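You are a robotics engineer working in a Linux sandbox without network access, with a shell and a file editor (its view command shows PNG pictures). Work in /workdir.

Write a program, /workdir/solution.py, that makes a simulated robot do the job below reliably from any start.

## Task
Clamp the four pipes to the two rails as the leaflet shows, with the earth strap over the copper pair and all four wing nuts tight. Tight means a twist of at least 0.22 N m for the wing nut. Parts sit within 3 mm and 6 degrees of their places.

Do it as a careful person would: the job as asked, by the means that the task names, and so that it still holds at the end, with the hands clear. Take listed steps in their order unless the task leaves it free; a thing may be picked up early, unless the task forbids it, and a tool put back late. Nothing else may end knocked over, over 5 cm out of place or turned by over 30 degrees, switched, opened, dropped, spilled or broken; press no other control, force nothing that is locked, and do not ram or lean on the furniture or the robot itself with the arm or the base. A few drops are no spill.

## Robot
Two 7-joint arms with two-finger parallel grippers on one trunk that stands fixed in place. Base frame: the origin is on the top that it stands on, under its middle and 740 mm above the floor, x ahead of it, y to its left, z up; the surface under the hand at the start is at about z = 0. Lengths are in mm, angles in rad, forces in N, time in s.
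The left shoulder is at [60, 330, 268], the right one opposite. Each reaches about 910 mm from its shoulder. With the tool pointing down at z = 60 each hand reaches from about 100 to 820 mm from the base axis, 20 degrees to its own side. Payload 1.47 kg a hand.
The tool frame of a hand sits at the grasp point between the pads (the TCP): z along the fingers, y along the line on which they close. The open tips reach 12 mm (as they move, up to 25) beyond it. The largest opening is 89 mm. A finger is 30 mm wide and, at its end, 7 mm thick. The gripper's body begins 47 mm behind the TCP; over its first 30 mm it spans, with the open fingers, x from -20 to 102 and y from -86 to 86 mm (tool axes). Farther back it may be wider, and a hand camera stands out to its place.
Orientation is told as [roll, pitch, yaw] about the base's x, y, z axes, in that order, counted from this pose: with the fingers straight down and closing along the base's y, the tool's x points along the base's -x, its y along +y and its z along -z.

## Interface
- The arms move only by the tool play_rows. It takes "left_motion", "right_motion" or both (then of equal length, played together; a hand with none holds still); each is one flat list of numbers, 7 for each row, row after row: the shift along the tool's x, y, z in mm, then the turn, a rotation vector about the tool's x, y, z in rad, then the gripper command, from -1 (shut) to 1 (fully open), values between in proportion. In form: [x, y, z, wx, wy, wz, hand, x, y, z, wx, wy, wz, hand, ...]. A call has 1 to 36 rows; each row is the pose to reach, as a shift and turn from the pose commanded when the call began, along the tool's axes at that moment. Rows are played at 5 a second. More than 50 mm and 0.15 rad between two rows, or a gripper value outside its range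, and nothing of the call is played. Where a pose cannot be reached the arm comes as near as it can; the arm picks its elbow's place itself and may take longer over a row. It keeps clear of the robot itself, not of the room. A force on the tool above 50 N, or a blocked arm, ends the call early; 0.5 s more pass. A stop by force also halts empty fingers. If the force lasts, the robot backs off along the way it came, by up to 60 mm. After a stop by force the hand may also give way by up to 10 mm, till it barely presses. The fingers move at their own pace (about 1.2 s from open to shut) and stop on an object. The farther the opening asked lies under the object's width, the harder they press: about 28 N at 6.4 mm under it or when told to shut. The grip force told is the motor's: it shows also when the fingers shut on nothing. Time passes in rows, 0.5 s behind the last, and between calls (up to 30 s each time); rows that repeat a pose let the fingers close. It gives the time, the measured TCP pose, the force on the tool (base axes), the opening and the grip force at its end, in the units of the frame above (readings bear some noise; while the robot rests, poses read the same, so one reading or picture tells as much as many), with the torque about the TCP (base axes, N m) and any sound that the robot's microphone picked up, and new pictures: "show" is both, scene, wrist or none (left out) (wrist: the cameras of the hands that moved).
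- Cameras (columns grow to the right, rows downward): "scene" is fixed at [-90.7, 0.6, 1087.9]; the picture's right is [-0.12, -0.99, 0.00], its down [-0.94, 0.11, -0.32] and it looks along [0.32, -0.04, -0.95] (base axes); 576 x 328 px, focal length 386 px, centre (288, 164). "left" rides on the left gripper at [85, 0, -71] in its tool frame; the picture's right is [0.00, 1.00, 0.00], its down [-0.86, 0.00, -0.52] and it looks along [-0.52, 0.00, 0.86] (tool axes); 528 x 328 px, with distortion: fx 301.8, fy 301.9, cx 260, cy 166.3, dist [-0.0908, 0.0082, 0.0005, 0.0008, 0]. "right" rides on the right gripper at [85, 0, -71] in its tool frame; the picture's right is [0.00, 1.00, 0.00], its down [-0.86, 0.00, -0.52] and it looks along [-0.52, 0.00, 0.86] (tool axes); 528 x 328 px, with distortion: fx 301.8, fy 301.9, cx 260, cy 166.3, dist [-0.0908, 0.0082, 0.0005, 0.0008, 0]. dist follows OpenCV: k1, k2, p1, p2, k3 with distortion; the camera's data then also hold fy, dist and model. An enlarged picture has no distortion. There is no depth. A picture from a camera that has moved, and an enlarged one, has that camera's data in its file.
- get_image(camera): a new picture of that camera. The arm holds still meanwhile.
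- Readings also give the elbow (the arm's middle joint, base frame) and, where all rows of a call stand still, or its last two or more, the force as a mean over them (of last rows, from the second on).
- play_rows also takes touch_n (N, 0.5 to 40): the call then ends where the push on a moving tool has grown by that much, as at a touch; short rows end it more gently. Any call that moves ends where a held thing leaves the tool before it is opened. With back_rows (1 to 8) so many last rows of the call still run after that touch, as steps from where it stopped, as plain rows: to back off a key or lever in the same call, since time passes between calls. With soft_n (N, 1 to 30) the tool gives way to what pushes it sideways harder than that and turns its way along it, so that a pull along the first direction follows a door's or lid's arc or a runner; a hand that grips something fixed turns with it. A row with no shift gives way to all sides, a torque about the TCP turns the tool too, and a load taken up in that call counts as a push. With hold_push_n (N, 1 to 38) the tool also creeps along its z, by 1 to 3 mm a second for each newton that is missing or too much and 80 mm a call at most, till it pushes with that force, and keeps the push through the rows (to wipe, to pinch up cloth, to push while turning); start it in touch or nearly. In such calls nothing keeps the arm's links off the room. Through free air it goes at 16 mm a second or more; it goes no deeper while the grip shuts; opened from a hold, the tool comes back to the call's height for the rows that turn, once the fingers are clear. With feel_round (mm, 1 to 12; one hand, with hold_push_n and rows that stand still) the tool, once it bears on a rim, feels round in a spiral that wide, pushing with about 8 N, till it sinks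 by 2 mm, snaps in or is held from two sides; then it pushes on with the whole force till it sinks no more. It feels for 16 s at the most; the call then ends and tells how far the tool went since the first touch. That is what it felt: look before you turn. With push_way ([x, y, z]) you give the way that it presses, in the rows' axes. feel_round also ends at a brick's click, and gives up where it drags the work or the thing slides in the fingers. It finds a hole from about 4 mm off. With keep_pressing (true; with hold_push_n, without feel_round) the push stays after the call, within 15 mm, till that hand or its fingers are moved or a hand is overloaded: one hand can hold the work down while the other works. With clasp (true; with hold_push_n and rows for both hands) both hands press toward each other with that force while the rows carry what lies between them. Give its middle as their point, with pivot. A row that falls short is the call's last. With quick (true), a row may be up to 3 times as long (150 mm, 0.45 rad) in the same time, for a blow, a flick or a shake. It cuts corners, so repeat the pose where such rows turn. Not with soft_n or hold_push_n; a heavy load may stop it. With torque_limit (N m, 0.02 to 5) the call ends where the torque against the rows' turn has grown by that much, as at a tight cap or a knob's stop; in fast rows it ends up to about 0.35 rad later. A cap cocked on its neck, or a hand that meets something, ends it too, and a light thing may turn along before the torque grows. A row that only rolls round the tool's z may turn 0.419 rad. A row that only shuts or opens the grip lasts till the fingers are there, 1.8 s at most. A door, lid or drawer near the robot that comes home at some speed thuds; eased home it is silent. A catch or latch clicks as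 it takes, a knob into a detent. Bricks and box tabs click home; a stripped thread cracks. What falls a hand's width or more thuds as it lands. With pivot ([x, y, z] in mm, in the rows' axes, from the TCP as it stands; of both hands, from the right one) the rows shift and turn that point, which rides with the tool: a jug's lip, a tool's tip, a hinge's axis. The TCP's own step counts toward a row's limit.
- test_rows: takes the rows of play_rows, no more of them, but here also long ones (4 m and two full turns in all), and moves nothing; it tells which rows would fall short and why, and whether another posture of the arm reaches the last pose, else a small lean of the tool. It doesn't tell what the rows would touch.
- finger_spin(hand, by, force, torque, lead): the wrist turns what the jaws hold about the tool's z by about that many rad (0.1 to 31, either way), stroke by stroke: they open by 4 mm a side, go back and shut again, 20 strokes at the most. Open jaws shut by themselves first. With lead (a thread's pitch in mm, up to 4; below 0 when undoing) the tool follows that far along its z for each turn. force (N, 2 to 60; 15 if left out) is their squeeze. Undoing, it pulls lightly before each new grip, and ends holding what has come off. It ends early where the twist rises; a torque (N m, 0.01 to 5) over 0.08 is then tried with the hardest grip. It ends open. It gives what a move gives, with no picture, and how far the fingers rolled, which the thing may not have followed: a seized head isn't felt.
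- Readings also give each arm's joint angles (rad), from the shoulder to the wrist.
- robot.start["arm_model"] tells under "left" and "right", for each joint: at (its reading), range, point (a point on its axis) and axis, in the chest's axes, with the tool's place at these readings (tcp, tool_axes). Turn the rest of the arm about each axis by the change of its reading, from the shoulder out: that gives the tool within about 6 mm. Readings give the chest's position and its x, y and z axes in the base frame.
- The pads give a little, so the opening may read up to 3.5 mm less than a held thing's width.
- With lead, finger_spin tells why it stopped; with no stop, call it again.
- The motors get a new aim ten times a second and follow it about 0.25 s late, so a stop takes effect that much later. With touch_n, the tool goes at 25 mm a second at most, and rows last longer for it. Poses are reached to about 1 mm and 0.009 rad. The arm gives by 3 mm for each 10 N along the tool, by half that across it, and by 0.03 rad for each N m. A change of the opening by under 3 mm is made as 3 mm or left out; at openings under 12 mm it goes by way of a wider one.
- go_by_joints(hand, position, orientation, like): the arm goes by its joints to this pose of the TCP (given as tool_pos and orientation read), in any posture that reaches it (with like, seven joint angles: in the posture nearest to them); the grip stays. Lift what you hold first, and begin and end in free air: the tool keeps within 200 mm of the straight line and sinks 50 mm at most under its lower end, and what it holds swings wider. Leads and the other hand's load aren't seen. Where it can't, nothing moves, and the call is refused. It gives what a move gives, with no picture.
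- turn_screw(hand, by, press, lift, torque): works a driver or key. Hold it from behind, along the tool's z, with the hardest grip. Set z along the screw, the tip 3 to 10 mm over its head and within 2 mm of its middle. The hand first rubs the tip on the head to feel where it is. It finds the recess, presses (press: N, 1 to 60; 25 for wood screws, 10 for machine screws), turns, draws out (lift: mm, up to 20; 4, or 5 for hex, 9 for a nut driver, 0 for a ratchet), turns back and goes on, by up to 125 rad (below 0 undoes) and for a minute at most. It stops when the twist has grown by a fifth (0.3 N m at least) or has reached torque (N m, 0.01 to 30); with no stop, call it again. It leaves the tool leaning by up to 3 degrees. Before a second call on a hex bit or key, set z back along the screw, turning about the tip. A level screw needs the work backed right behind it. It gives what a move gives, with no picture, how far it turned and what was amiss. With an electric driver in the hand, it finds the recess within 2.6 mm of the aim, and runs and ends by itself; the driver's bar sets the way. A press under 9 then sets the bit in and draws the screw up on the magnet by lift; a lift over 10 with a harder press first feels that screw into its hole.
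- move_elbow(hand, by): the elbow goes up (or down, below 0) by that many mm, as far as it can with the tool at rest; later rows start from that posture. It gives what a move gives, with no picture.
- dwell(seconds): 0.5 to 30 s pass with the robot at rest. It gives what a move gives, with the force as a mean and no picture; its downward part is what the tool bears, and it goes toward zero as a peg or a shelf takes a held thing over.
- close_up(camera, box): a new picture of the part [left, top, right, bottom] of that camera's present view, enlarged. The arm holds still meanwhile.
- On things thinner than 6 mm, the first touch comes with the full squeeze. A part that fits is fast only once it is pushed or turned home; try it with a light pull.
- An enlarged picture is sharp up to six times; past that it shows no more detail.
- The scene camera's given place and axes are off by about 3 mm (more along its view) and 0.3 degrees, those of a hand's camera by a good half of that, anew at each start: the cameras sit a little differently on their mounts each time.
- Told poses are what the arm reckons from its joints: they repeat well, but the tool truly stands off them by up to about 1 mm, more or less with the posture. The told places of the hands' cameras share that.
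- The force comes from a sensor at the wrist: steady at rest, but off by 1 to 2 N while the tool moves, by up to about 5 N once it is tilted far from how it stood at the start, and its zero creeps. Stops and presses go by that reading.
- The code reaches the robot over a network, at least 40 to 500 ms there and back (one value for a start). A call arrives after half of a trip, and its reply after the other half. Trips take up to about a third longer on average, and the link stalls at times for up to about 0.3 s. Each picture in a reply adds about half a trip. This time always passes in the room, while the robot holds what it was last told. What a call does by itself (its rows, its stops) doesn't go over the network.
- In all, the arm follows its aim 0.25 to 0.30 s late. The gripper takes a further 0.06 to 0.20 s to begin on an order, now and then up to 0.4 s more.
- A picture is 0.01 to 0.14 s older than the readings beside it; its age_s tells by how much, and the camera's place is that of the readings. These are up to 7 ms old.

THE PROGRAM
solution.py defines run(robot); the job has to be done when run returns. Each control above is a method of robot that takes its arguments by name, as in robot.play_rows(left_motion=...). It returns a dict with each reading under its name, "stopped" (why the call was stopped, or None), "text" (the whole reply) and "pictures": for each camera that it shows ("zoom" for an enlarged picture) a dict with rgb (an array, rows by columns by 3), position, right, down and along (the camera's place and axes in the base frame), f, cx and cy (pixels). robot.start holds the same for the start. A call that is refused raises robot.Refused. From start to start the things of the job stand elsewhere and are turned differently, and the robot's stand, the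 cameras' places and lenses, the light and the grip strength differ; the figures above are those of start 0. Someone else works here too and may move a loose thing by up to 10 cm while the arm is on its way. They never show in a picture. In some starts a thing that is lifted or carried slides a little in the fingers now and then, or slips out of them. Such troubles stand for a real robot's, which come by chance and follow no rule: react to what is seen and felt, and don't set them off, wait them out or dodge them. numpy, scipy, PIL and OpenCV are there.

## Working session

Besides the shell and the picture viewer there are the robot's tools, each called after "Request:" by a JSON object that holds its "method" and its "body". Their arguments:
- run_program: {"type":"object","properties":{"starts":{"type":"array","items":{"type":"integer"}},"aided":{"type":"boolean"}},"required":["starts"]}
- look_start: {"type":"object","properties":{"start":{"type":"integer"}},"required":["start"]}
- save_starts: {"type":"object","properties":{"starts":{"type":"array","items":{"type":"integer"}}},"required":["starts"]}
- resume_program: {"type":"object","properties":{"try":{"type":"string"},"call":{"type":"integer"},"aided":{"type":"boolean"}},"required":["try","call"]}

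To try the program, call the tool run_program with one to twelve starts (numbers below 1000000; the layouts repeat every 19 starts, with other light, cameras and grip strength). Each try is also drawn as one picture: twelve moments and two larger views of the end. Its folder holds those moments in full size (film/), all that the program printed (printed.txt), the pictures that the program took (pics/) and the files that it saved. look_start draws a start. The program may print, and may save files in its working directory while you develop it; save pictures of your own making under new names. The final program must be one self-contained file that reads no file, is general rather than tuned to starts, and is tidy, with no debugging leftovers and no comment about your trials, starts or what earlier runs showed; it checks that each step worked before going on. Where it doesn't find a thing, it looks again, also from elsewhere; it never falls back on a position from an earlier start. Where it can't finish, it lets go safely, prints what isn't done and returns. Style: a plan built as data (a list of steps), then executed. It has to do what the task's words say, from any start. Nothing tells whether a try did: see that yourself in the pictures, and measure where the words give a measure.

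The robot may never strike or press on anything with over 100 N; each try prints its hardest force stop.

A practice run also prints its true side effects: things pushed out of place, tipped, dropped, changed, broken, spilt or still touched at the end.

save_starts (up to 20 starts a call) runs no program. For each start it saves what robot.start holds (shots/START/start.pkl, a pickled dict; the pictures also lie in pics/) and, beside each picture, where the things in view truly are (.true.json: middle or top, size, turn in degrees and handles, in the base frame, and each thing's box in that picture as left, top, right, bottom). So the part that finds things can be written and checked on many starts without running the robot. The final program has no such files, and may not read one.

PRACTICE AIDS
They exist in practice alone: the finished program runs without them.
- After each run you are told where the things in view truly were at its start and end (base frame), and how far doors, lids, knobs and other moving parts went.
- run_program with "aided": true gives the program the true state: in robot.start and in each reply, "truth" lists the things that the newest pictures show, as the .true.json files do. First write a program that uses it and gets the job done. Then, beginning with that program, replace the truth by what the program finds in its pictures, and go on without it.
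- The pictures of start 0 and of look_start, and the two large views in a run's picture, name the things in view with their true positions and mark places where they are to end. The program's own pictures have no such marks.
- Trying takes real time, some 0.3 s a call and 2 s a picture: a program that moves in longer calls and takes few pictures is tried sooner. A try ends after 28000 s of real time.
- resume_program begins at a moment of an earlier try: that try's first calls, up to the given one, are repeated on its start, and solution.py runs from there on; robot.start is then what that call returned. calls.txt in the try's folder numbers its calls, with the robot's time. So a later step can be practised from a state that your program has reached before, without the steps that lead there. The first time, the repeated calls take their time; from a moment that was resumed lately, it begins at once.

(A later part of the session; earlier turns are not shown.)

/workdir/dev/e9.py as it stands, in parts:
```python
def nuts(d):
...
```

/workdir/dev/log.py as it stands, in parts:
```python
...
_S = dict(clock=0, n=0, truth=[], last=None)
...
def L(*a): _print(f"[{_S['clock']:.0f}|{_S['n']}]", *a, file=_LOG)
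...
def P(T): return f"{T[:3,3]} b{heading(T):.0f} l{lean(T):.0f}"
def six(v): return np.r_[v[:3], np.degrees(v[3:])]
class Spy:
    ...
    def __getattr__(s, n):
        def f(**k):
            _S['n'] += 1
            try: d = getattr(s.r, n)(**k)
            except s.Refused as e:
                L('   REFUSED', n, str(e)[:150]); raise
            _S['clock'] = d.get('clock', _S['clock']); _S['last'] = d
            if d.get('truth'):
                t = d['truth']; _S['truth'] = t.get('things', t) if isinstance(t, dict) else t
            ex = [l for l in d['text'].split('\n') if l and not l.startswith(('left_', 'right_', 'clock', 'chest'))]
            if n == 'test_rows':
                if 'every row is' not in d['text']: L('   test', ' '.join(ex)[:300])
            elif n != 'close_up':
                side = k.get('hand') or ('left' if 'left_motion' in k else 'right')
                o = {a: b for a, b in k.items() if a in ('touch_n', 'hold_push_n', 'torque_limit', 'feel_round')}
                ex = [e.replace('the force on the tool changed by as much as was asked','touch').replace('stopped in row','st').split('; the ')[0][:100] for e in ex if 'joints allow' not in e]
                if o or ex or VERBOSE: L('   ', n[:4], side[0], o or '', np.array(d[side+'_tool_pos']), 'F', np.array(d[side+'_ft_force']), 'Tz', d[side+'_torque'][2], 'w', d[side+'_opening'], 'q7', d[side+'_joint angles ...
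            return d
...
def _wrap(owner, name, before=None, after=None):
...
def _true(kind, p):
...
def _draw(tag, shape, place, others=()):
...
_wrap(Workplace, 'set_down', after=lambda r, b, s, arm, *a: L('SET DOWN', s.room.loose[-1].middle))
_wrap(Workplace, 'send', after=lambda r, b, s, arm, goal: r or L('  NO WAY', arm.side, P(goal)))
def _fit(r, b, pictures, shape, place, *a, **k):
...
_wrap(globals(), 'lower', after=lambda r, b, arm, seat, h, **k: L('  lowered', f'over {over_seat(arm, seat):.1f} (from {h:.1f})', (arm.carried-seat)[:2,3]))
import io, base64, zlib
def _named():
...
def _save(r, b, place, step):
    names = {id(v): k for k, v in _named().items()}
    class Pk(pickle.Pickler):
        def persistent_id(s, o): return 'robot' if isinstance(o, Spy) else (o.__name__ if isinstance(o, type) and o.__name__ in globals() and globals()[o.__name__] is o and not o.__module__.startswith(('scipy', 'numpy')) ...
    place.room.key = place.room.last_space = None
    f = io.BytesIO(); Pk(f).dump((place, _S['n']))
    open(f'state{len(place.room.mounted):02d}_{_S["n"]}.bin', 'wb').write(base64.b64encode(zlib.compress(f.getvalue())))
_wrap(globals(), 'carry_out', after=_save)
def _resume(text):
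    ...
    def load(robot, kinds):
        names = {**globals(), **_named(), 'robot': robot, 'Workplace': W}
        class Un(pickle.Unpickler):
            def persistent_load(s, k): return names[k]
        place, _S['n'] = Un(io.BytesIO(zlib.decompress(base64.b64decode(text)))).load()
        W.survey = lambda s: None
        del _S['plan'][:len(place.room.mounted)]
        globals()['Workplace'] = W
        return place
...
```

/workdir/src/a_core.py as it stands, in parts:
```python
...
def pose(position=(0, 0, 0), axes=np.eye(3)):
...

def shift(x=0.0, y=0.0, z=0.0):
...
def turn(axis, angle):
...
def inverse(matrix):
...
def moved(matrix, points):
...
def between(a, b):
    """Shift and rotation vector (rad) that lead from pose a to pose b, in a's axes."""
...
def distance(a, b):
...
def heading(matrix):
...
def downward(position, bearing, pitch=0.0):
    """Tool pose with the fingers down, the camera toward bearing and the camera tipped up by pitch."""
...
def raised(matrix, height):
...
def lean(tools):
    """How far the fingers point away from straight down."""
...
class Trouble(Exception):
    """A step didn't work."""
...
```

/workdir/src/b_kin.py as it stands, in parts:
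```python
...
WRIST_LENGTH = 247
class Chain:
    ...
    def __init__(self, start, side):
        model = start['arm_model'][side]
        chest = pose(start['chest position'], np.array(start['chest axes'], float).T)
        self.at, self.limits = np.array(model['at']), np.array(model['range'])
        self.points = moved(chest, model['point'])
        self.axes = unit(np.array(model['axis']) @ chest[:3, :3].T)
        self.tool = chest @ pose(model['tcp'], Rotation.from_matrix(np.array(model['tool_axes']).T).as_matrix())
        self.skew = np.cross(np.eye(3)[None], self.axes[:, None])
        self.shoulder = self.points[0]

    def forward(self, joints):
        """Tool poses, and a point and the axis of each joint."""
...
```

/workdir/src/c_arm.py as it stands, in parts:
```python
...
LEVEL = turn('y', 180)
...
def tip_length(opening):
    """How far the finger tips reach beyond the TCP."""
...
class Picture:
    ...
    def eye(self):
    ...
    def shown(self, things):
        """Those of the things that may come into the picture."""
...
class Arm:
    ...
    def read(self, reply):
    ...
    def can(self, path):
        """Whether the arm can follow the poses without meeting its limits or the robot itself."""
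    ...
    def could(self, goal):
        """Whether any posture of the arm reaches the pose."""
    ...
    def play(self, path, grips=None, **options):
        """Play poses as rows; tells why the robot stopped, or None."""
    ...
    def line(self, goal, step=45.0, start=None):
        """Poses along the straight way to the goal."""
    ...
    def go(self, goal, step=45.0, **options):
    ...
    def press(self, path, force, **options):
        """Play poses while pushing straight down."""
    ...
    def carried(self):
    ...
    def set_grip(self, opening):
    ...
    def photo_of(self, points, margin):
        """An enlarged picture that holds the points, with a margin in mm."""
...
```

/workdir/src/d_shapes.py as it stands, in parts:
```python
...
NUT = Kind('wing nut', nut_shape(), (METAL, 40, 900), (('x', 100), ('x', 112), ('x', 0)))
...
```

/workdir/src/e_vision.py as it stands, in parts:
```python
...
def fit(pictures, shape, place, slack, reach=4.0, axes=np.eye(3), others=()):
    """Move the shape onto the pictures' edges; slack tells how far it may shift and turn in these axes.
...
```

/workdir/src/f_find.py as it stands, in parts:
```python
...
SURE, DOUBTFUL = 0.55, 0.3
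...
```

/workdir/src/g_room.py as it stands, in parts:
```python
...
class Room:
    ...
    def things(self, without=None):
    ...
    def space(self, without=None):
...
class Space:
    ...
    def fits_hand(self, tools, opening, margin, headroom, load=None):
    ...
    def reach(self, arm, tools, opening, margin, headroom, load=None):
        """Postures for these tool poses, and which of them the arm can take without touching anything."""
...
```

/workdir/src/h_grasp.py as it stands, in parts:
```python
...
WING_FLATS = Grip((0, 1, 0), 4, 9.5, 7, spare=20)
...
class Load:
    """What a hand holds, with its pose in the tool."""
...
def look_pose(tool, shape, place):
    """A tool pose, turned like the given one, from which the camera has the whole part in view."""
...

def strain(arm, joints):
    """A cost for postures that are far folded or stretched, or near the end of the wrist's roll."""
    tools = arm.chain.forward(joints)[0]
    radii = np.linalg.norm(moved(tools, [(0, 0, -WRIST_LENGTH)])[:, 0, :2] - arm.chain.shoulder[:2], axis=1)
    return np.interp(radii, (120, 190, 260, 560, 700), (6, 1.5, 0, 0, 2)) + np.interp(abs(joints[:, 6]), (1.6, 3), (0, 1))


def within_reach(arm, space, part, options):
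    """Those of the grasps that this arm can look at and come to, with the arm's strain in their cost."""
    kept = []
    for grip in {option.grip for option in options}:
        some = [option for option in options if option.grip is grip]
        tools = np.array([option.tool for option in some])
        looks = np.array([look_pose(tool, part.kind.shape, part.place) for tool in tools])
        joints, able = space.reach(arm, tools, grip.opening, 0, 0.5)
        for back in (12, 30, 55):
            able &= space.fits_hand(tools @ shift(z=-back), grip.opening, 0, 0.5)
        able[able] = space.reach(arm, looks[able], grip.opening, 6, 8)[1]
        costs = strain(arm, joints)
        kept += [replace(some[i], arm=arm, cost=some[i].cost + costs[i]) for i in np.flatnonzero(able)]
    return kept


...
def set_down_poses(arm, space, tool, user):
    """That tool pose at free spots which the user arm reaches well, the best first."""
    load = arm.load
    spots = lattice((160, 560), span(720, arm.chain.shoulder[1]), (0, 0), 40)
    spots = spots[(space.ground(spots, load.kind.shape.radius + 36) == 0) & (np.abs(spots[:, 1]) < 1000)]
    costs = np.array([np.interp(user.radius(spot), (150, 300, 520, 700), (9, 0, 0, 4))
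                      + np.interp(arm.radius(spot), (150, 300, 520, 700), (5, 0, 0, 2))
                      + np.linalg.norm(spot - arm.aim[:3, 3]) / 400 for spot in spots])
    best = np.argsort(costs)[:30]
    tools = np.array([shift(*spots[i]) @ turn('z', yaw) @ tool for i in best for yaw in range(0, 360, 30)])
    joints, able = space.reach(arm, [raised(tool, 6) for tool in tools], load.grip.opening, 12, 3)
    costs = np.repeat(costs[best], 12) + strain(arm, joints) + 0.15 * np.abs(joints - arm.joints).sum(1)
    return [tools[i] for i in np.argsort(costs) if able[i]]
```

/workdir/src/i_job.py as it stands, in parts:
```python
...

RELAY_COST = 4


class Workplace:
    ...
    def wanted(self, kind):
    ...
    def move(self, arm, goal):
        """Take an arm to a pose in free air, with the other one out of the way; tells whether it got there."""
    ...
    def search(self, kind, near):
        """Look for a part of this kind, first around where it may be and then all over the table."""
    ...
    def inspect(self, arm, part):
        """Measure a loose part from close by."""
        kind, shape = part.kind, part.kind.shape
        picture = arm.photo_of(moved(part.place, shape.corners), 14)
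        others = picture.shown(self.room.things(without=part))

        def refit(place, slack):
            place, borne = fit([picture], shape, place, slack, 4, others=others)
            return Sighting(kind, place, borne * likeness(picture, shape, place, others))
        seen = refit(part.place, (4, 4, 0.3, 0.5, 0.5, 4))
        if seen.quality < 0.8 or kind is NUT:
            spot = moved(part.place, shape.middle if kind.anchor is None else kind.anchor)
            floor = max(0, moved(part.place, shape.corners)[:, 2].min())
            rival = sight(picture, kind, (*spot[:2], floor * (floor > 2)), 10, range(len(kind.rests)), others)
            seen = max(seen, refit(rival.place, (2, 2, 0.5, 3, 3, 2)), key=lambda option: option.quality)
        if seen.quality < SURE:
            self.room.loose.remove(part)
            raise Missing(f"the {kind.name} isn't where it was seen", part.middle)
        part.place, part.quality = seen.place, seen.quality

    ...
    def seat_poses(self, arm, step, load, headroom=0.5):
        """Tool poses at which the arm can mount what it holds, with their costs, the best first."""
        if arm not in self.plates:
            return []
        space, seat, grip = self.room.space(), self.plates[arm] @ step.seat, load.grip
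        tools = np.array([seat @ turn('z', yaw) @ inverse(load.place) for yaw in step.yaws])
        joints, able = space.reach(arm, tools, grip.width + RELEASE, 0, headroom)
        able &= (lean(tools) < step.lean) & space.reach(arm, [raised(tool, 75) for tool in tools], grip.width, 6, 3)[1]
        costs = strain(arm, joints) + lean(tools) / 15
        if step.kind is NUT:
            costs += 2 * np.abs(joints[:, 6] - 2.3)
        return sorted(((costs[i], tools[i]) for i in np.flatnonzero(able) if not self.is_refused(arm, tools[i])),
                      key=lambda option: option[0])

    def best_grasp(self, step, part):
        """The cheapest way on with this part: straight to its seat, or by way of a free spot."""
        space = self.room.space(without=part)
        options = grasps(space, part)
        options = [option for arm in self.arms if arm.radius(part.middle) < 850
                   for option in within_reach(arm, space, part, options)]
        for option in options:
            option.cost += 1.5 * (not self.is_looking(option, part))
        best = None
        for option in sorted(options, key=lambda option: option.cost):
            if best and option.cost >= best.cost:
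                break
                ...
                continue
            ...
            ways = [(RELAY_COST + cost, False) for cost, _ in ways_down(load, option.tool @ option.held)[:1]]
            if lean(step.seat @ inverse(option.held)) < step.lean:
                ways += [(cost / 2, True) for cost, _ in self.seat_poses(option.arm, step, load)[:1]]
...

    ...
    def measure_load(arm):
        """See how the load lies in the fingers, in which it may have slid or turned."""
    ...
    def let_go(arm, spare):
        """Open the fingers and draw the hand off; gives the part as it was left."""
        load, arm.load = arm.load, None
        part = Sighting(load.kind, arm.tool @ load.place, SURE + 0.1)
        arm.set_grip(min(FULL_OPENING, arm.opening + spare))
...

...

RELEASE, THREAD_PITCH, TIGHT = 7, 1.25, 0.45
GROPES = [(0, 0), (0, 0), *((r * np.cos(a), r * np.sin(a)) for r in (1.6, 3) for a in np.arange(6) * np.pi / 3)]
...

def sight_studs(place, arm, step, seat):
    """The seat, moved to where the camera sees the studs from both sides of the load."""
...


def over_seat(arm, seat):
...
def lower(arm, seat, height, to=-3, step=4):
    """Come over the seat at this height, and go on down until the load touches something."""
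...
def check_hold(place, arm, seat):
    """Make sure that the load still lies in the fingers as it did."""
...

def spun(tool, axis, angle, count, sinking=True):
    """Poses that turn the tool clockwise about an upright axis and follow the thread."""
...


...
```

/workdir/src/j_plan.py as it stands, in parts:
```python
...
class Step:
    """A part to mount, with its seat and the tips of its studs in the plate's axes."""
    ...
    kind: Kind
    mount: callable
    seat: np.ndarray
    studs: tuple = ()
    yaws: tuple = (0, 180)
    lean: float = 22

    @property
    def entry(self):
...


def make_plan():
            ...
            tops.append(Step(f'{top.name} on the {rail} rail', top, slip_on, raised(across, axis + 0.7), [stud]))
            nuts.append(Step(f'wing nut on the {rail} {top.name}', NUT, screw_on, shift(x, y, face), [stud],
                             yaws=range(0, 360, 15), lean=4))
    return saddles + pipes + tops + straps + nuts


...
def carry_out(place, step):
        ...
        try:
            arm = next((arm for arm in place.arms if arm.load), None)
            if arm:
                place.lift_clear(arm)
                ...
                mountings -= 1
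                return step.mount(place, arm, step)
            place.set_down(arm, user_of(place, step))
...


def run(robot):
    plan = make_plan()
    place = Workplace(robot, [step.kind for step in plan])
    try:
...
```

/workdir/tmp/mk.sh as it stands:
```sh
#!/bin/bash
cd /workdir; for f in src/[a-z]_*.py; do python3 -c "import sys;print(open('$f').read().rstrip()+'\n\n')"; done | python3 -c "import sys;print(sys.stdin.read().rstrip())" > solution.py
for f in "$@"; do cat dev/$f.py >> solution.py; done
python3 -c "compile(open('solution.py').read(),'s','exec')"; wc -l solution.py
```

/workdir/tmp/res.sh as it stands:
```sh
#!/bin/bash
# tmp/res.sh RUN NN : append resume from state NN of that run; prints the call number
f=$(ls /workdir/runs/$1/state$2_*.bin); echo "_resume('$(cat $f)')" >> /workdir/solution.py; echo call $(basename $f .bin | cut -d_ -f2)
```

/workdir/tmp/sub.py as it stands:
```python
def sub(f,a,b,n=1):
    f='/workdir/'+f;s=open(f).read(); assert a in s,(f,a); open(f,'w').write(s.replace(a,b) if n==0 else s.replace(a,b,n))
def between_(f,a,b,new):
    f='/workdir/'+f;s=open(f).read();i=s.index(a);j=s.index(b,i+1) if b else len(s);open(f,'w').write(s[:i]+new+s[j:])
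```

```bash
cd /workdir && python3 - <<'EOF'
exec(open('/workdir/tmp/sub.py').read())
sub('src/b_kin.py',"        self.shoulder = self.points[0]\n","        self.shoulder, self.clockwise = self.points[0], np.sign(self.axes[6] @ self.tool[:3, 2])\n")
sub('src/i_job.py',"""        if step.kind is NUT:
            costs += 2 * np.abs(joints[:, 6] - 2.3)
""","""        if step.kind is NUT:
            last_roll = arm.chain.clockwise * joints[:, 6] + np.radians(SECTOR)
            able &= last_roll < arm.chain.limits[6, 1] - 0.05
            for angle in range(30, SECTOR + 1, 30):
                able[able] = space.reach(arm, tools[able] @ turn('z', angle), SPIN_OPENING, 2, 0.5)[1]
            costs += np.abs(last_roll - np.radians(SECTOR / 2)) / 3
""")
sub('src/i_job.py',"RELAY_COST = 4\n","RELAY_COST, RELEASE, SECTOR, SPIN_OPENING = 4, 7, 210, 46\n")
sub('src/i_job.py',"            if lean(step.seat @ inverse(option.held)) < step.lean:","            if lean(step.seat @ inverse(option.held)) < step.lean and (part.kind is not NUT or option.grip is WING_FLATS):")
sub('src/i_job.py',"arm.tool @ load.place, SURE + 0.1)","arm.tool @ load.place, 0.9)")
sub('src/i_job.py',"picture = arm.photo_of(moved(part.place, shape.corners), 14)","picture = arm.photo_of(moved(part.place, shape.corners), 18)")
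sub('src/i_job.py',"(*spot[:2], floor * (floor > 2)), 10,","(*spot[:2], floor * (floor > 2)), 14,")
sub('src/h_grasp.py',"""                      + np.linalg.norm(spot - arm.aim[:3, 3]) / 400 for spot in spots])""","""                      + np.interp(spot[0], (160, 320), (3, 0))
                      + np.linalg.norm(spot - arm.aim[:3, 3]) / 400 for spot in spots])""")
between_('src/i_job.py',"RELEASE, THREAD_PITCH","def sight_studs(",'''THREAD_PITCH, THREAD_START, TIGHT = 1.25, 5, 0.4


def rolled(tool, angle, step, sinking=0.0):
    """Poses that turn the tool clockwise in steps of so many degrees, and go down by so much for each turn."""
    angles = np.linspace(0, angle, int(np.ceil(abs(angle) / step)) + 1)[1:]
    return [tool @ shift(z=sinking * a / 360) @ turn('z', a) for a in angles]


def come_over(place, arm, step, tool, height):
    """Bring the hand to this height over a pose from which it can do the step; tells whether it got there."""
    if arm.could(tool) and place.move(arm, raised(tool, height)):
        turning = rolled(tool, SECTOR, 20) if step.kind is NUT else []
        if arm.can(arm.line(tool) + turning):
            return True
    place.refused.append((arm, tool))
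    return False


def hover(place, arm, step, height):
    """Bring the load to this height over its seat; gives the seat, turned as the load is."""
    for _, tool in place.seat_poses(arm, step, arm.load, headroom=-2.5)[:8]:
        if come_over(place, arm, step, tool, height):
            return tool @ arm.load.place
    raise Trouble(f"the {arm.side} hand doesn't get to the seat")


''')
between_('src/i_job.py',"def spun(",None,'''def start_nut(place, arm, step):
    """Set a wing nut on its stud, and turn it until the thread holds it against a pull."""
    seat = sight_studs(place, arm, step, hover(place, arm, step, step.entry + 40))
    place.measure_load(arm)
    lower(arm, seat, step.entry + 4, to=step.entry - THREAD_START - 3, step=1.5)
    if over_seat(arm, seat) > step.entry - THREAD_START + 1.5:
        check_hold(place, arm, seat)
        arm.press([arm.aim] * 3, 5, feel_round=3)
    axis = shift(*arm.carried[:2, 3])
    arm.press([axis @ turn('z', -angle) @ inverse(axis) @ arm.aim for angle in range(8, 121, 8)], 4)
    if over_seat(arm, seat) > step.entry - 2 or not arm.go(raised(arm.aim, 6), 0.7, touch_n=6):
        raise Trouble("the wing nut doesn't catch the thread")
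    place.room.mounted.append(place.let_go(arm, 20))


def find_nut(place, arm, nut, seat):
    """Measure how far a nut on its stud is turned and how high it stands."""
    picture = arm.photo_of(moved(seat, NUT.shape.corners), 18)
    others = picture.shown(place.room.things(without=nut))
    starts = search(picture, NUT.shape, [raised(seat @ turn('z', yaw), height) for yaw in range(0, 180, 6)
                                         for height in (0, 3, 6, 9)], 2, 3)
    found, borne = max((fit([picture], NUT.shape, start, (0.3, 0.3, 2, 0.1, 0.1, 5), 2.5, others=others)
                        for start in starts), key=lambda result: result[1])
    if borne < 0.55:
        raise Trouble("the wing nut doesn't show on its stud")
    nut.place = found


def grip_wings(arm, path):
    """Follow the path with open fingers, and shut them on the wings."""
    if arm.play(path + path[-1:] * 2, [arm.grip] * (len(path) + 1) + [0]) or not 2 < arm.opening < 6.5:
        raise Trouble("the fingers don't get hold of the wings")


def turn_down(arm, first, height):
    """Turn the nut by strokes that begin at the pose first, until it is tight; it is that far over its seat."""
    for _ in range(24):
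        idle, room = arm.torque[2], SECTOR - (heading(first) - heading(arm.aim) + 5) % 360 + 5
        path = rolled(arm.aim, room, 20 if height > 2.5 else 8, THREAD_PITCH * (arm.aim[2, 3] > first[2, 3] + 0.6))
        if arm.play(path + path[-1:] * 2, torque_limit=0.15):
            while (heading(first) - heading(arm.aim) + 5) % 360 < SECTOR and arm.torque[2] - idle < TIGHT:
                arm.play(rolled(arm.aim, 2.5, 2.5) * 2)
            if arm.torque[2] - idle >= TIGHT:
                return
        height -= THREAD_PITCH * room / 360
        centred = shift(*np.clip(arm.force[:2] / 13, -1, 1)) @ arm.aim
        arm.grip = SPIN_OPENING
        grip_wings(arm, [centred, *rolled(centred, -180, 23)])
    raise Trouble("the wing nut doesn't get tight")


def tighten(place, step):
    """Turn a wing nut down its stud until it is tight."""
    seat = place.room.fixtures[-1][1] @ step.seat
    nut = min((part for part in place.room.mounted if part.kind is NUT), key=lambda part: distance(part.place, seat))
    grasp = Load(NUT, inverse(downward((0, 0, step.entry + 2.5 + tip_length(4)), 0)), WING_FLATS)
    place.room.mounted.remove(nut)
    options = [(cost + 3 * (distance(arm.aim, tool) > 150), arm, tool)
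               for arm in place.arms for cost, tool in place.seat_poses(arm, step, grasp)]
    place.room.mounted.append(nut)
    for _, arm, first in sorted(options, key=lambda option: option[0]):
        if come_over(place, arm, step, first, 45):
            break
    else:
        raise Trouble('no hand gets at the wing nut')
    seat = first @ grasp.place
    try:
        arm.play(arm.line(shift(*(look_pose(first, NUT.shape, seat) - first)[:3, 3]) @ first), [30])
        find_nut(place, arm, nut, seat)
        height = nut.place[2, 3] - seat[2, 3]
        tool = shift(*(nut.place - seat)[:2, 3], max(0, height - 3)) @ first
        tool = tool @ turn('z', (heading(seat) - heading(nut.place)) % 180)
        arm.play(arm.line(raised(tool, 20)))
        if arm.go(tool, 5, touch_n=4):
            raise Trouble('the fingers met something on the way to the wings')
        grip_wings(arm, [tool])
        turn_down(arm, first, height)
    finally:
        arm.set_grip(30)
        arm.go(raised(arm.aim, 45), 25)
    arm.go(look_pose(arm.aim, NUT.shape, seat))
    find_nut(place, arm, nut, seat)
    if nut.place[2, 3] > seat[2, 3] + 2.5:
        raise Trouble('the wing nut binds before it is down')
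''')
sub('src/i_job.py',"""arm.play(arm.line(shift(*(look_pose(first, NUT.shape, seat) - first)[:3, 3]) @ first), [30])""","""arm.grip = 30
        arm.go(look_pose(first, NUT.shape, seat))""")
sub('src/j_plan.py',"""    mount: callable
""","""    work: callable
""")
sub('src/j_plan.py',"""    lean: float = 22
""","""    lean: float = 22
    fetch: bool = True
""")
sub('src/j_plan.py',"""            nuts.append(Step(f'wing nut on the {rail} {top.name}', NUT, screw_on, shift(x, y, face), [stud],
                             yaws=range(0, 360, 15), lean=4))
""","""            nuts.append(Step(f'wing nut on the {rail} {top.name}', NUT, start_nut, shift(x, y, face), [stud],
                             yaws=range(0, 360, 15), lean=4))
            nuts.append(replace(nuts[-1], name=f'{nuts[-1].name} tight', work=tighten, fetch=False))
""")
sub('src/j_plan.py',"""        try:
            arm = next(""","""        try:
            if not step.fetch:
                return step.work(place, step)
            arm = next(""")
sub('src/j_plan.py',"step.mount(","step.work(")
sub('src/j_plan.py',"[step.kind for step in plan])","[step.kind for step in plan if step.fetch])")
sub('dev/log.py',"""    place.room.key =""","""    place.done = getattr(place, 'done', len(place.room.mounted) - 1) + 1
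    place.room.key =""")
sub('dev/log.py',"state{len(place.room.mounted):02d}","state{place.done:02d}")
sub('dev/log.py',"del _S['plan'][:len(place.room.mounted)]","place.kinds = kinds; del _S['plan'][:getattr(place, 'done', len(place.room.mounted))]")
sub('dev/log.py',"L('  NO WAY', arm.side, P(goal))","L('  NO WAY', arm.side, P(goal), 'from', P(arm.aim), arm.joints.tolist())")
sub('dev/log.py',"import io,","""def _fn(r, b, place, arm, nut, seat): L('  nut', six(between(seat, nut.place)), f"{_S['fit'][1]:.2f}", _true(NUT, nut.middle)); _draw('nut', NUT.shape, nut.place)
_wrap(globals(), 'find_nut', after=_fn)
import io,""")
sub('dev/log.py',"L('   REFUSED', n, str(e)[:150]); raise","(L('   REFUSED', n, str(e)[:150]) if 'found no way' not in str(e) else None); raise")
sub('dev/log.py',"if 'joints allow' not in e]","if 'joints allow' not in e and 'stops so far' not in e]")
EOF
cat > dev/probe.py <<'EOF'

_mp=make_plan
def make_plan():
    p=_mp(); return [p[i] for i in (0,1,4,5,8,9,12,13,14,15,16)]
VERBOSE=True
EOF
tmp/mk.sh log probe; tmp/res.sh 029_start2 07
```

```text
2041 solution.py
call 238
```

Request:
{"method": "resume_program", "body": {"try": "029_start2", "call": 238, "aided": true}}

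```text
start 2: the program crashed; ended at 337 s after 66 calls; force stops 0; side effects: none; picture: runs/030_start2/film.png
truly, at the start (base frame, mm): small clamp saddle middle [153.0, 9.0, 11.0], turned 77.0 degrees; small clamp top middle [540.0, -45.0, 11.0], turned -38.0 degrees; hot copper pipe middle [340.0, 403.0, 17.0], turned -90.0 degrees; small clamp saddle middle [219.0, -183.0, 11.0], turned -22.0 degrees; small clamp top middle [286.0, -32.0, 11.0], turned 51.0 degrees; cold copper pipe middle [340.0, 453.0, 17.0], turned -90.0 degrees; large clamp saddle middle [441.0, -56.0, 14.0], turned 108.0 degrees; large clamp top middle [610.0, -132.0, 13.0], turned -8.0 degrees; waste pipe middle [340.0, 508.0, 22.0], turned -90.0 degrees; large clamp saddle middle [309.0, -302.0, 14.0], turned -31.0 degrees; large clamp top middle [426.0, -242.0, 13.0], turned 120.0 degrees; waste pipe middle [340.0, 569.0, 22.0], turned -90.0 degrees; earth strap middle [141.0, 485.0, 10.0], turned -66.0 degrees; wing nut middle [170.0, 112.0, 7.0], turned 152.0 degrees; wing nut middle [109.0, 167.0, 7.0], turned 28.0 degrees; wing nut middle [191.0, 257.0, 7.0], turned -173.0 degrees
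truly, at the end (base frame, mm): small clamp saddle middle [405.0, 253.0, 32.0], turned 90.0 degrees; small clamp top middle [405.0, 253.0, 54.0], turned -90.0 degrees; hot copper pipe middle [340.0, 274.0, 43.0], turned -90.0 degrees; small clamp top middle [275.0, 252.0, 54.0], turned 90.0 degrees; cold copper pipe middle [339.0, 232.0, 43.0], turned -90.0 degrees; large clamp saddle middle [441.0, -56.0, 14.0], turned 108.0 degrees; large clamp top middle [610.0, -132.0, 13.0], turned -8.0 degrees; waste pipe middle [340.0, 508.0, 22.0], turned -90.0 degrees; large clamp saddle middle [309.0, -302.0, 14.0], turned -31.0 degrees; large clamp top middle [426.0, -242.0, 13.0], turned 120.0 degrees; waste pipe middle [340.0, 569.0, 22.0], turned -90.0 degrees; earth strap middle [340.0, 253.0, 74.0], turned -180.0 degrees; wing nut middle [471.0, -171.0, 11.0], turned 89.0 degrees; wing nut middle [355.0, -47.0, 11.0], turned 60.0 degrees; wing nut middle [212.0, 16.0, 7.0], turned -67.0 degrees; leaflet middle [605.0, 247.0, 133.0], turned -78.0 degrees
end 337.3 304
Traceback (most recent call last):
  File "solution.py", line 2032, in run
    try: _run(Spy(robot))
         ~~~~^^^^^^^^^^^^
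  File "solution.py", line 1916, in run
    carry_out(place, plan[0])
    ~~~~~~~~~^^^^^^^^^^^^^^^^
  File "solution.py", line 1963, in f
    r = g(*a, **k)
  File "solution.py", line 1896, in carry_out
    part = place.choose(step)
  File "solution.py", line 1517, in choose
    plans = [(self.best_grasp(step, part), part) for part in parts[:self.wanted(step.kind)]]
              ~~~~~~~~~~~~~~~^^^^^^^^^^^^
  File "solution.py", line 1502, in best_grasp
    ways += [(cost / 2, True) for cost, _ in self.seat_poses(option.arm, step, load)[:1]]
                                             ~~~~~~~~~~~~~~~^^^^^^^^^^^^^^^^^^^^^^^^
  File "solution.py", line 1477, in seat_poses
    last_roll = arm.chain.clockwise * joints[:, 6] + np.radians(SECTOR)
                ^^^^^^^^^^^^^^^^^^^
AttributeError: 'Chain' object has no attribute 'clockwise'
```

```bash
cd /workdir && grep -v " go_b\| play " runs/030_start2/log.txt | cut -c1-200; python3 - <<'EOF'
exec(open('/workdir/tmp/sub.py').read())
sub('dev/log.py',"        W.survey = lambda s: None\n","        W.survey = lambda s: None\n        for a in place.arms: a.chain.clockwise = np.sign(a.chain.axes[6] @ a.chain.tool[:3, 2])\n")
EOF
tmp/mk.sh log probe; tmp/res.sh 029_start2 07
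```

```text
[258|240]    test right hand would fall short: row 1 (row 1: the arm would meet the robot's body; short by 534.0 mm and 1.466 rad; another posture of the arm reaches the last pose)
[268|246] inspect wing nut [169.7 111.4   6.5] moved [-1.6 -0.3 -0.2] q0.77 up-0.19 true [-0.3 -0.6 -0.5] y152.0 t100
[268|247] PICK wing nut right w 39 [173.9 119.2  24.7] b62 l0 cost 6.2 relay
[277|253]   load [ 0.2 -0.4 -0.5 -0.8 -0.3 -0.2] borne 0.89 w38.9 true [-0.4 -1.8 -1.3] y151.0 t100
[296|264] SET DOWN [ 480.1 -170.5   10.6]
[296|265]    test right hand would fall short: row 1 (row 1: the arm would meet the other arm; short by 59.0 mm and 0.192 rad; another posture of the arm reaches the last pose)
[313|284]   NO WAY right [108.1 171.5 108. ] b-64 l0 from [107.2 162.1 326.6] b-64 l0 [1.45, 0.052, 0.028, 1.696, -0.002, 1.395, 2.601]
[313|285]    test right hand would fall short: row 1 (row 1: the arm would meet the other arm; short by 289.0 mm and 0.157 rad; another posture of the arm reaches the last pose)
[316|287] inspect wing nut [108.8 167.    6.7] moved [-1.3 -0.2 -0.1] q0.89 up-0.18 true [-0.2  0.  -0.3] y28.0 t100
[316|288] PICK wing nut right w 39 [114.2 156.9  27.1] b-62 l10 cost 8.0 relay
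[325|295]   load [ 0.1 -0.3 -1.4 -0.7  0.1  0. ] borne 0.96 w38.9 true [-0.4  0.  -0.4] y28.0 t100
[337|304] SET DOWN [360.6 -49.5  10.6]
[337|304] END cpu 6.29690064
2042 solution.py
call 238
```

```bash
cd /workdir && python3 - <<'EOF'
exec(open('/workdir/tmp/sub.py').read())
sub('src/i_job.py',"for part in parts[:self.wanted(step.kind)]]","for rank, part in enumerate(parts)\n                     if rank < self.wanted(step.kind) or part.quality > 0.8]")
EOF
tmp/mk.sh log probe; tmp/res.sh 029_start2 07
```

```text
2043 solution.py
call 238
```

Request:
{"method": "resume_program", "body": {"try": "029_start2", "call": 238, "aided": true}}

```text
start 2: the program ran to its end; ended at 448 s after 265 calls; force stops 0; side effects: none; picture: runs/031_start2/film.png
truly, at the start (base frame, mm): small clamp saddle middle [153.0, 9.0, 11.0], turned 77.0 degrees; small clamp top middle [540.0, -45.0, 11.0], turned -38.0 degrees; hot copper pipe middle [340.0, 403.0, 17.0], turned -90.0 degrees; small clamp saddle middle [219.0, -183.0, 11.0], turned -22.0 degrees; small clamp top middle [286.0, -32.0, 11.0], turned 51.0 degrees; cold copper pipe middle [340.0, 453.0, 17.0], turned -90.0 degrees; large clamp saddle middle [441.0, -56.0, 14.0], turned 108.0 degrees; large clamp top middle [610.0, -132.0, 13.0], turned -8.0 degrees; waste pipe middle [340.0, 508.0, 22.0], turned -90.0 degrees; large clamp saddle middle [309.0, -302.0, 14.0], turned -31.0 degrees; large clamp top middle [426.0, -242.0, 13.0], turned 120.0 degrees; waste pipe middle [340.0, 569.0, 22.0], turned -90.0 degrees; earth strap middle [141.0, 485.0, 10.0], turned -66.0 degrees; wing nut middle [170.0, 112.0, 7.0], turned 152.0 degrees; wing nut middle [109.0, 167.0, 7.0],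 turned 28.0 degrees; wing nut middle [191.0, 257.0, 7.0], turned -173.0 degrees
truly, at the end (base frame, mm): small clamp saddle middle [405.0, 253.0, 32.0], turned 90.0 degrees; small clamp top middle [405.0, 253.0, 54.0], turned -90.0 degrees; hot copper pipe middle [340.0, 274.0, 43.0], turned -90.0 degrees; small clamp saddle middle [275.0, 252.0, 32.0], turned -90.0 degrees; small clamp top middle [275.0, 252.0, 54.0], turned 90.0 degrees; cold copper pipe middle [339.0, 232.0, 43.0], turned -90.0 degrees; large clamp saddle middle [441.0, -56.0, 14.0], turned 108.0 degrees; large clamp top middle [610.0, -132.0, 13.0], turned -8.0 degrees; waste pipe middle [340.0, 508.0, 22.0], turned -90.0 degrees; large clamp saddle middle [309.0, -302.0, 14.0], turned -31.0 degrees; large clamp top middle [426.0, -242.0, 13.0], turned 120.0 degrees; waste pipe middle [340.0, 569.0, 22.0], turned -90.0 degrees; earth strap middle [340.0, 253.0, 74.0], turned -180.0 degrees; wing nut middle [275.0, 252.0, 86.0], turned 60.0 degrees; wing nut middle [109.0, 167.0, 7.0], turned 28.0 degrees; wing nut middle [191.0, 257.0, 7.0], turned -173.0 degrees
wing nut on the near small top tight: the fingers met something on the way to the wings
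wing nut on the near small top tight: the fingers met something on the way to the wings
wing nut on the near small top tight: the fingers met something on the way to the wings
wing nut on the near small top tight: the fingers met something on the way to the wings
wing nut on the near small top tight: the fingers met something on the way to the wings
wing nut on the near small top tight: the fingers met something on the way to the wings
wing nut on the near small top tight: the fingers met something on the way to the wings
wing nut on the near small top tight: the fingers met something on the way to the wings
wing nut on the near small top tight: the fingers met something on the way to the wings
wing nut on the near small top tight: the fingers met something on the way to the wings
wing nut on the near small top tight: the fingers met something on the way to the wings
wing nut on the near small top tight: the fingers met something on the way to the wings
wing nut on the near small top tight: the fingers met something on the way to the wings
wing nut on the near small top tight: the fingers met something on the way to the wings
wing nut on the near small top tight: the fingers met something on the way to the wings
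wing nut on the near small top tight: the fingers met something on the way to the wings
stopped: gave up after 16 attempts
not done: wing nut on the near small top tight; wing nut on the far small top; wing nut on the far small top tight
end 447.7 503
```

```bash
cd /workdir && grep -v " go_b" runs/031_start2/log.txt | cut -c1-170 | sed -n '12,58p'; python3 tmp/grid.py tmp/g.png 3 0.8 $(ls runs/031_start2/v*_load.jpg | tail -2) $(ls runs/031_start2/v*_nut.jpg | head -1)
```

```text
[295|263]     play r {'touch_n': 3} [ 466.9 -169.5   27.5] F [2.2 1.5 2.2] Tz -0.28 w 38.9 q7 0.286 ['st 15 (right hand): touch']
[296|264]     play r  [ 466.8 -169.5   27.4] F [2.3 1.6 1.7] Tz -0.26 w 54.4 q7 0.286 
[297|265]     play r  [ 467.  -169.5   77.5] F [2.3 1.3 2.1] Tz -0.24 w 54.4 q7 0.209 
[297|265] SET DOWN [ 480.2 -169.8   10.6]
[305|271] inspect wing nut [ 471.8 -170.3   10.4] moved [-8.4 -0.5 -0.1] q0.65 up1.00 true [-0.2 -0.3 -0.6] y90.0 t0
[305|272] PICK wing nut right w 4 [ 471.8 -170.3   36.2] b89 l0 cost 3.4 direct
[308|273]     play r  [ 480.6 -174.4  111.9] F [0.5 0.9 0.1] Tz 0.01 w 23.6 q7 -1.222 
[309|274]     play r  [ 471.2 -170.    63.5] F [ 0.5  0.5 -0.4] Tz 0.0 w 23.6 q7 -1.183 
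[311|275]     play r {'touch_n': 4} [ 471.9 -170.3   36. ] F [ 0.4  0.6 -0.3] Tz 0.0 w 23.6 q7 -1.183 
[312|276]     play r  [ 471.9 -170.4   36. ] F [0.5 0.7 0. ] Tz 0.0 w 4.0 q7 -1.194 
[313|277]     play r  [ 471.3 -170.5   76. ] F [ 0.5  1.  -0.6] Tz 0.01 w 4.0 q7 -1.194 
[313|278]   load [-0.2  0.1  0.2 -0.  -0.3  0. ] borne 0.76 w4.0 true [-0.  -1.1 -0.8] y89.0 t0
[322|295]   NO WAY right [275.1 252.  156.1] b165 l0 from [232.4 133.3 326.6] b165 l0 [1.107, 0.054, 0.115, 1.693, -0.012, 1.395, -1.656]
[322|296]    test right hand would fall short: row 1 (row 1: the arm would meet the other arm; short by 126.0 mm and 0.122 rad; another posture of the arm reaches the las
[328|317]   NO WAY right [275.1 252.  156.1] b150 l0 from [232.4 133.3 326.6] b150 l0 [1.063, 0.052, 0.159, 1.696, -0.009, 1.395, -1.398]
[328|318]    test right hand would fall short: row 1 (row 1: the arm would meet the other arm; short by 204.0 mm and 0.209 rad; another posture of the arm reaches the las
[336|339]   NO WAY right [275.1 252.  156.1] b135 l0 from [232.2 133.4 326.6] b135 l0 [1.009, 0.047, 0.211, 1.705, -0.01, 1.386, -1.134]
[336|340]    test right hand would fall short: row 1 (row 1: the arm would meet the other arm; short by 198.0 mm and 0.611 rad; another posture of the arm reaches the las
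[339|344]     play r  [337.4 222.7 140.8] F [ 0.3  0.4 -0.4] Tz 0.0 w 4.0 q7 -2.03 
[339|345]   stud [ 0.  -0.5  0. ] 0.84
[341|347]     play r  [337.3 280.5 141.3] F [ 0.3  0.4 -0.5] Tz 0.01 w 4.0 q7 -1.983 
[341|348]   stud [-0.6 -0.4  0. ] 0.66
[341|349]   load [ 0.  -0.   0.1  0.   0.7  0. ] borne 0.70 w4.0 true [-0.1 -0.2 -1. ] y-180.0 t0
[343|350]     play r  [274.8 251.1 120.4] F [ 0.2  1.  -0.8] Tz 0.0 w 4.0 q7 -1.918 
[345|351]     play r {'touch_n': 4} [275.5 252.2 111.7] F [ 0.4  1.3 -0.2] Tz 0.02 w 4.0 q7 -1.916 ['st 8 (right hand): touch']
[345|351]   lowered over 8.5 (from 16.9) [0.3 0.6]
[349|352]     play r {'hold_push_n': 4} [274.5 251.5 110.9] F [0.  1.3 3.8] Tz 0.04 w 4.0 q7 0.058 
[351|353]     play r {'touch_n': 6} [274.5 251.5 110.9] F [0.4 2.  0. ] Tz 0.02 w 4.0 q7 0.059 ['st 9 (right hand): touch']
[352|354]     play r  [274.3 250.7 110.9] F [ 0.5  0.6 -0.3] Tz 0.0 w 24.0 q7 0.059 
[353|355]     play r  [275.1 250.7 161. ] F [ 0.3  0.9 -0.4] Tz 0.0 w 24.0 q7 0.073 
[353|355] PRINT done: wing nut on the near small top
[358|359]     play r  [278.2 251.6 170.1] F [ 0.1  0.9 -0.5] Tz 0.01 w 30.0 q7 -1.916 ['right hand out of reach, approached as far as the arm can: row 1 (row 1: the arm w
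[358|360]   nut [-1.8  0.4  3.1 -0.   0.  60.1] 0.47 true [ 1.9 -0.4 -5. ] y60.0 t0
[359|361]     play r  [278.2 251.6 170.1] F [0.1 1.1 0. ] Tz 0.01 w 30.0 q7 -1.916 ['right hand out of reach, approached as far as the arm can: row 1 (row 1: the arm woul
[360|362]     play r {'touch_n': 4} [278.2 251.6 170.1] F [ 0.1  1.1 -0.4] Tz 0.01 w 30.0 q7 -1.916 ['right hand out of reach, approached as far as the arm can: row 1 (ro
[360|363]     play r  [278.2 251.6 170.1] F [ 0.1  0.9 -0.3] Tz 0.0 w 30.0 q7 -1.916 
[361|364]     play r  [278.2 251.6 170.1] F [-0.1  1.1 -0.3] Tz 0.01 w 30.0 q7 -1.916 ['right hand out of reach, approached as far as the arm can: row 1 (row 1: the arm w
[361|364] PRINT wing nut on the near small top tight: the fingers met something on the way to the wings
[363|368]     play r  [278.4 251.7 169.4] F [ 0.5  1.1 -0.3] Tz 0.0 w 30.0 q7 -1.913 ['right hand out of reach, approached as far as the arm can: row 1 (row 1: the arm wo
[363|369]   nut [ 0.9  0.3  8.6  0.  -0.  59.8] 0.48 true [-0.8 -0.3  0.4] y60.0 t0
[364|370]     play r  [278.4 251.8 170.2] F [ 0.2  0.8 -0.4] Tz 0.0 w 30.0 q7 -1.913 ['right hand out of reach, approached as far as the arm can: row 1 (row 1: the arm wo
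[365|371]     play r {'touch_n': 4} [278.4 251.8 170.2] F [ 0.5  1.1 -0.5] Tz 0.0 w 30.0 q7 -1.913 ['right hand out of reach, approached as far as the arm can: row 1 (row
[365|372]     play r  [278.4 251.8 170.2] F [ 0.4  0.7 -0.5] Tz 0.0 w 30.0 q7 -1.913 
[366|373]     play r  [278.4 251.8 170.2] F [ 0.4  0.8 -0.4] Tz 0.0 w 30.0 q7 -1.913 ['right hand out of reach, approached as far as the arm can: row 1 (row 1: the arm wo
[366|373] PRINT wing nut on the near small top tight: the fingers met something on the way to the wings
[368|377]     play r  [278.6 251.5 169.7] F [ 0.   0.7 -0.7] Tz 0.01 w 30.0 q7 -1.911 ['right hand out of reach, approached as far as the arm can: row 1 (row 1: the arm w
[368|378]   nut [-1.8  0.4  3.3 -0.   0.  60.1] 0.44 true [ 1.9 -0.4 -4.9] y60.0 t0
```

View /workdir/tmp/g.png

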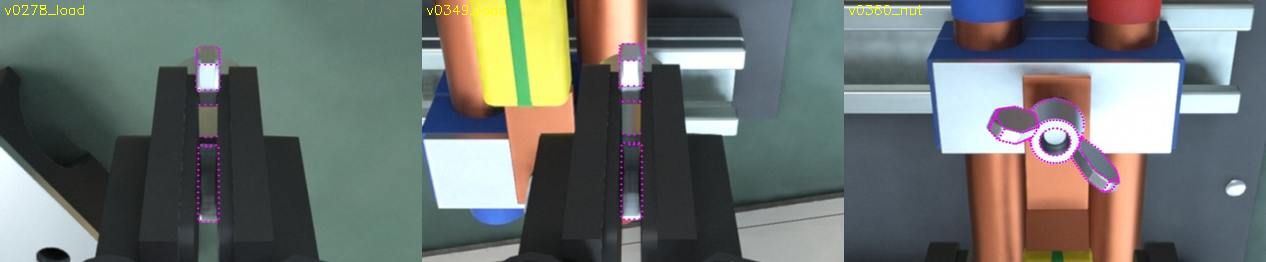

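```bash
cd /workdir && python3 - <<'EOF'
exec(open('/workdir/tmp/sub.py').read())
between_('src/h_grasp.py',"def strain(","def within_reach(",'''def strain(arm, joints):
    """A cost for postures that are far folded or stretched, near the end of the wrist's roll, or near a shoulder."""
    wrists, cameras = np.moveaxis(moved(arm.chain.forward(joints)[0], [(0, 0, -WRIST_LENGTH), (102, 0, -85)]), 1, 0)
    radii = np.linalg.norm(wrists[:, :2] - arm.chain.shoulder[:2], axis=1)
    gaps = np.hypot(cameras[:, 0] - arm.chain.shoulder[0], np.abs(cameras[:, 1]) - abs(arm.chain.shoulder[1]))
    return (np.interp(radii, (120, 190, 260, 560, 700), (6, 1.5, 0, 0, 2)) + np.interp(gaps, (110, 190), (3, 0))
            + np.interp(abs(joints[:, 6]), (1.6, 3), (0, 1)))


''')
between_('src/i_job.py',"        if step.kind is NUT:\n            last_roll","        return sorted(",'''        if step.kind is NUT:
            for angle in range(30, SECTOR + 1, 30):
                turned = joints + np.eye(7)[6] * arm.chain.clockwise * np.radians(angle)
                able &= np.abs(turned[:, 6]) < arm.chain.limits[6, 1] - 0.05
                able &= space.fits_hand(tools @ turn('z', angle), SPIN_OPENING, 2, 0.5)
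                costs = np.maximum(costs, strain(arm, turned))
''')
sub('src/i_job.py',"4, 7, 210, 46","4, 7, 210, 50")
between_('src/i_job.py',"def find_nut(","def grip_wings(",'''def find_nut(place, arm, nut, seat):
    """Measure how far a nut on its stud is turned and how high it stands."""
    picture = arm.photo_of(moved(seat, NUT.shape.corners), 14)
    others = picture.shown(place.room.things(without=nut))
    starts = search(picture, NUT.shape, [raised(seat @ turn('z', yaw), height) for yaw in range(0, 180, 6)
                                         for height in np.arange(0, 9.1, 1.5)], 0, 3)
    found, borne = max((fit([picture], NUT.shape, start, (0.05, 1, 2, 0.1, 0.1, 5), 2.5, seat[:3, :3], others)
                        for start in starts), key=lambda result: result[1])
    if borne < 0.55:
        raise Trouble("the wing nut doesn't show on its stud")
    nut.place = found


''')
between_('src/i_job.py',"def turn_down(",None,'''def turn_down(arm, first, height):
    """Turn a nut that stands so far over its seat until it is tight, by strokes that begin near the pose first."""
    def room():
        return SECTOR + 20 - (heading(first) - heading(arm.aim) + 20) % 360

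    for _ in range(24):
        idle, angle = arm.torque[2], room()
        path = rolled(arm.aim, angle, 20 if height > 2.5 else 8, THREAD_PITCH * (arm.aim[2, 3] > first[2, 3] + 0.6))
        if arm.play(path + path[-1:] * 2, torque_limit=0.15):
            for _ in range(int(room() / 2.5) + 1):
                arm.play(rolled(arm.aim, 2.5, 2.5) * 2)
                if arm.torque[2] - idle > TIGHT:
                    return
        height -= THREAD_PITCH * angle / 360
        centred = shift(*np.clip(arm.force[:2] / 13, -1, 1)) @ arm.aim
        grip_wings(arm, [centred, *rolled(centred, -180, 23)])
    raise Trouble("the wing nut doesn't get tight")


def tighten(place, step):
    """Turn a wing nut down its stud until it is tight."""
    seat = place.room.fixtures[-1][1] @ step.seat
    nut = min((part for part in place.room.mounted if part.kind is NUT), key=lambda part: distance(part.place, seat))
    grasp = Load(NUT, inverse(downward((0, 0, step.entry + 2.5 + tip_length(4)), 0)), WING_FLATS)
    place.room.mounted.remove(nut)
    options = [(cost + 2 * (distance(arm.aim, tool) > 150), arm, tool)
               for arm in place.arms for cost, tool in place.seat_poses(arm, step, grasp)]
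    place.room.mounted.append(nut)
    for _, arm, first in sorted(options, key=lambda option: option[0]):
        if come_over(place, arm, step, first, 35):
            break
    else:
        raise Trouble('no hand gets at the wing nut')
    place.refused.append((arm, first))
    seat = first @ grasp.place
    arm.set_grip(SPIN_OPENING + 10)
    find_nut(place, arm, nut, seat)
    height = nut.place[2, 3] - seat[2, 3]
    tool = shift(*(nut.place - seat)[:2, 3], max(0, height - 2)) @ first
    try:
        if arm.go(tool, 5, touch_n=4):
            raise Trouble('the fingers met something on the way to the wings')
        grip_wings(arm, [tool, *rolled(tool, (heading(seat) - heading(nut.place) + 10) % 180 - 10, 23)])
        turn_down(arm, first, height)
    finally:
        arm.set_grip(SPIN_OPENING + 10)
        arm.go(raised(arm.aim, 35), 25)
    find_nut(place, arm, nut, pose(seat[:3, 3], arm.aim[:3, :3]) @ LEVEL)
    if nut.place[2, 3] > seat[2, 3] + 3:
        raise Trouble('the wing nut binds before it is down')
''')
sub('src/i_job.py',"[arm.grip] * (len(path) + 1) + [0])","[SPIN_OPENING] * (len(path) + 1) + [0])")
EOF
tmp/mk.sh log probe; tmp/res.sh 029_start2 07
```

```text
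2044 solution.py
call 238
```

Request:
{"method": "resume_program", "body": {"try": "029_start2", "call": 238, "aided": true}}

```text
start 2: the program ran to its end; ended at 678 s after 216 calls; force stops 0; side effects: none; picture: runs/032_start2/film.png
truly, at the start (base frame, mm): small clamp saddle middle [153.0, 9.0, 11.0], turned 77.0 degrees; small clamp top middle [540.0, -45.0, 11.0], turned -38.0 degrees; hot copper pipe middle [340.0, 403.0, 17.0], turned -90.0 degrees; small clamp saddle middle [219.0, -183.0, 11.0], turned -22.0 degrees; small clamp top middle [286.0, -32.0, 11.0], turned 51.0 degrees; cold copper pipe middle [340.0, 453.0, 17.0], turned -90.0 degrees; large clamp saddle middle [441.0, -56.0, 14.0], turned 108.0 degrees; large clamp top middle [610.0, -132.0, 13.0], turned -8.0 degrees; waste pipe middle [340.0, 508.0, 22.0], turned -90.0 degrees; large clamp saddle middle [309.0, -302.0, 14.0], turned -31.0 degrees; large clamp top middle [426.0, -242.0, 13.0], turned 120.0 degrees; waste pipe middle [340.0, 569.0, 22.0], turned -90.0 degrees; earth strap middle [141.0, 485.0, 10.0], turned -66.0 degrees; wing nut middle [170.0, 112.0, 7.0], turned 152.0 degrees; wing nut middle [109.0, 167.0, 7.0], turned 28.0 degrees; wing nut middle [191.0, 257.0, 7.0], turned -173.0 degrees
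truly, at the end (base frame, mm): small clamp saddle middle [404.0, 253.0, 32.0], turned 90.0 degrees; small clamp top middle [404.0, 253.0, 54.0], turned -90.0 degrees; hot copper pipe middle [340.0, 274.0, 43.0], turned -90.0 degrees; small clamp saddle middle [275.0, 252.0, 32.0], turned -90.0 degrees; small clamp top middle [275.0, 253.0, 54.0], turned 90.0 degrees; cold copper pipe middle [339.0, 232.0, 43.0], turned -90.0 degrees; large clamp saddle middle [441.0, -56.0, 14.0], turned 108.0 degrees; large clamp top middle [610.0, -132.0, 13.0], turned -8.0 degrees; waste pipe middle [340.0, 508.0, 22.0], turned -90.0 degrees; large clamp saddle middle [309.0, -302.0, 14.0], turned -31.0 degrees; large clamp top middle [426.0, -242.0, 13.0], turned 120.0 degrees; waste pipe middle [340.0, 569.0, 22.0], turned -90.0 degrees; earth strap middle [339.0, 253.0, 74.0], turned -180.0 degrees; wing nut middle [275.0, 252.0, 77.0], turned 63.0 degrees; wing nut middle [109.0, 167.0, 7.0], turned 28.0 degrees; wing nut middle [191.0, 257.0, 7.0], turned -173.0 degrees
end 678.0 454
```

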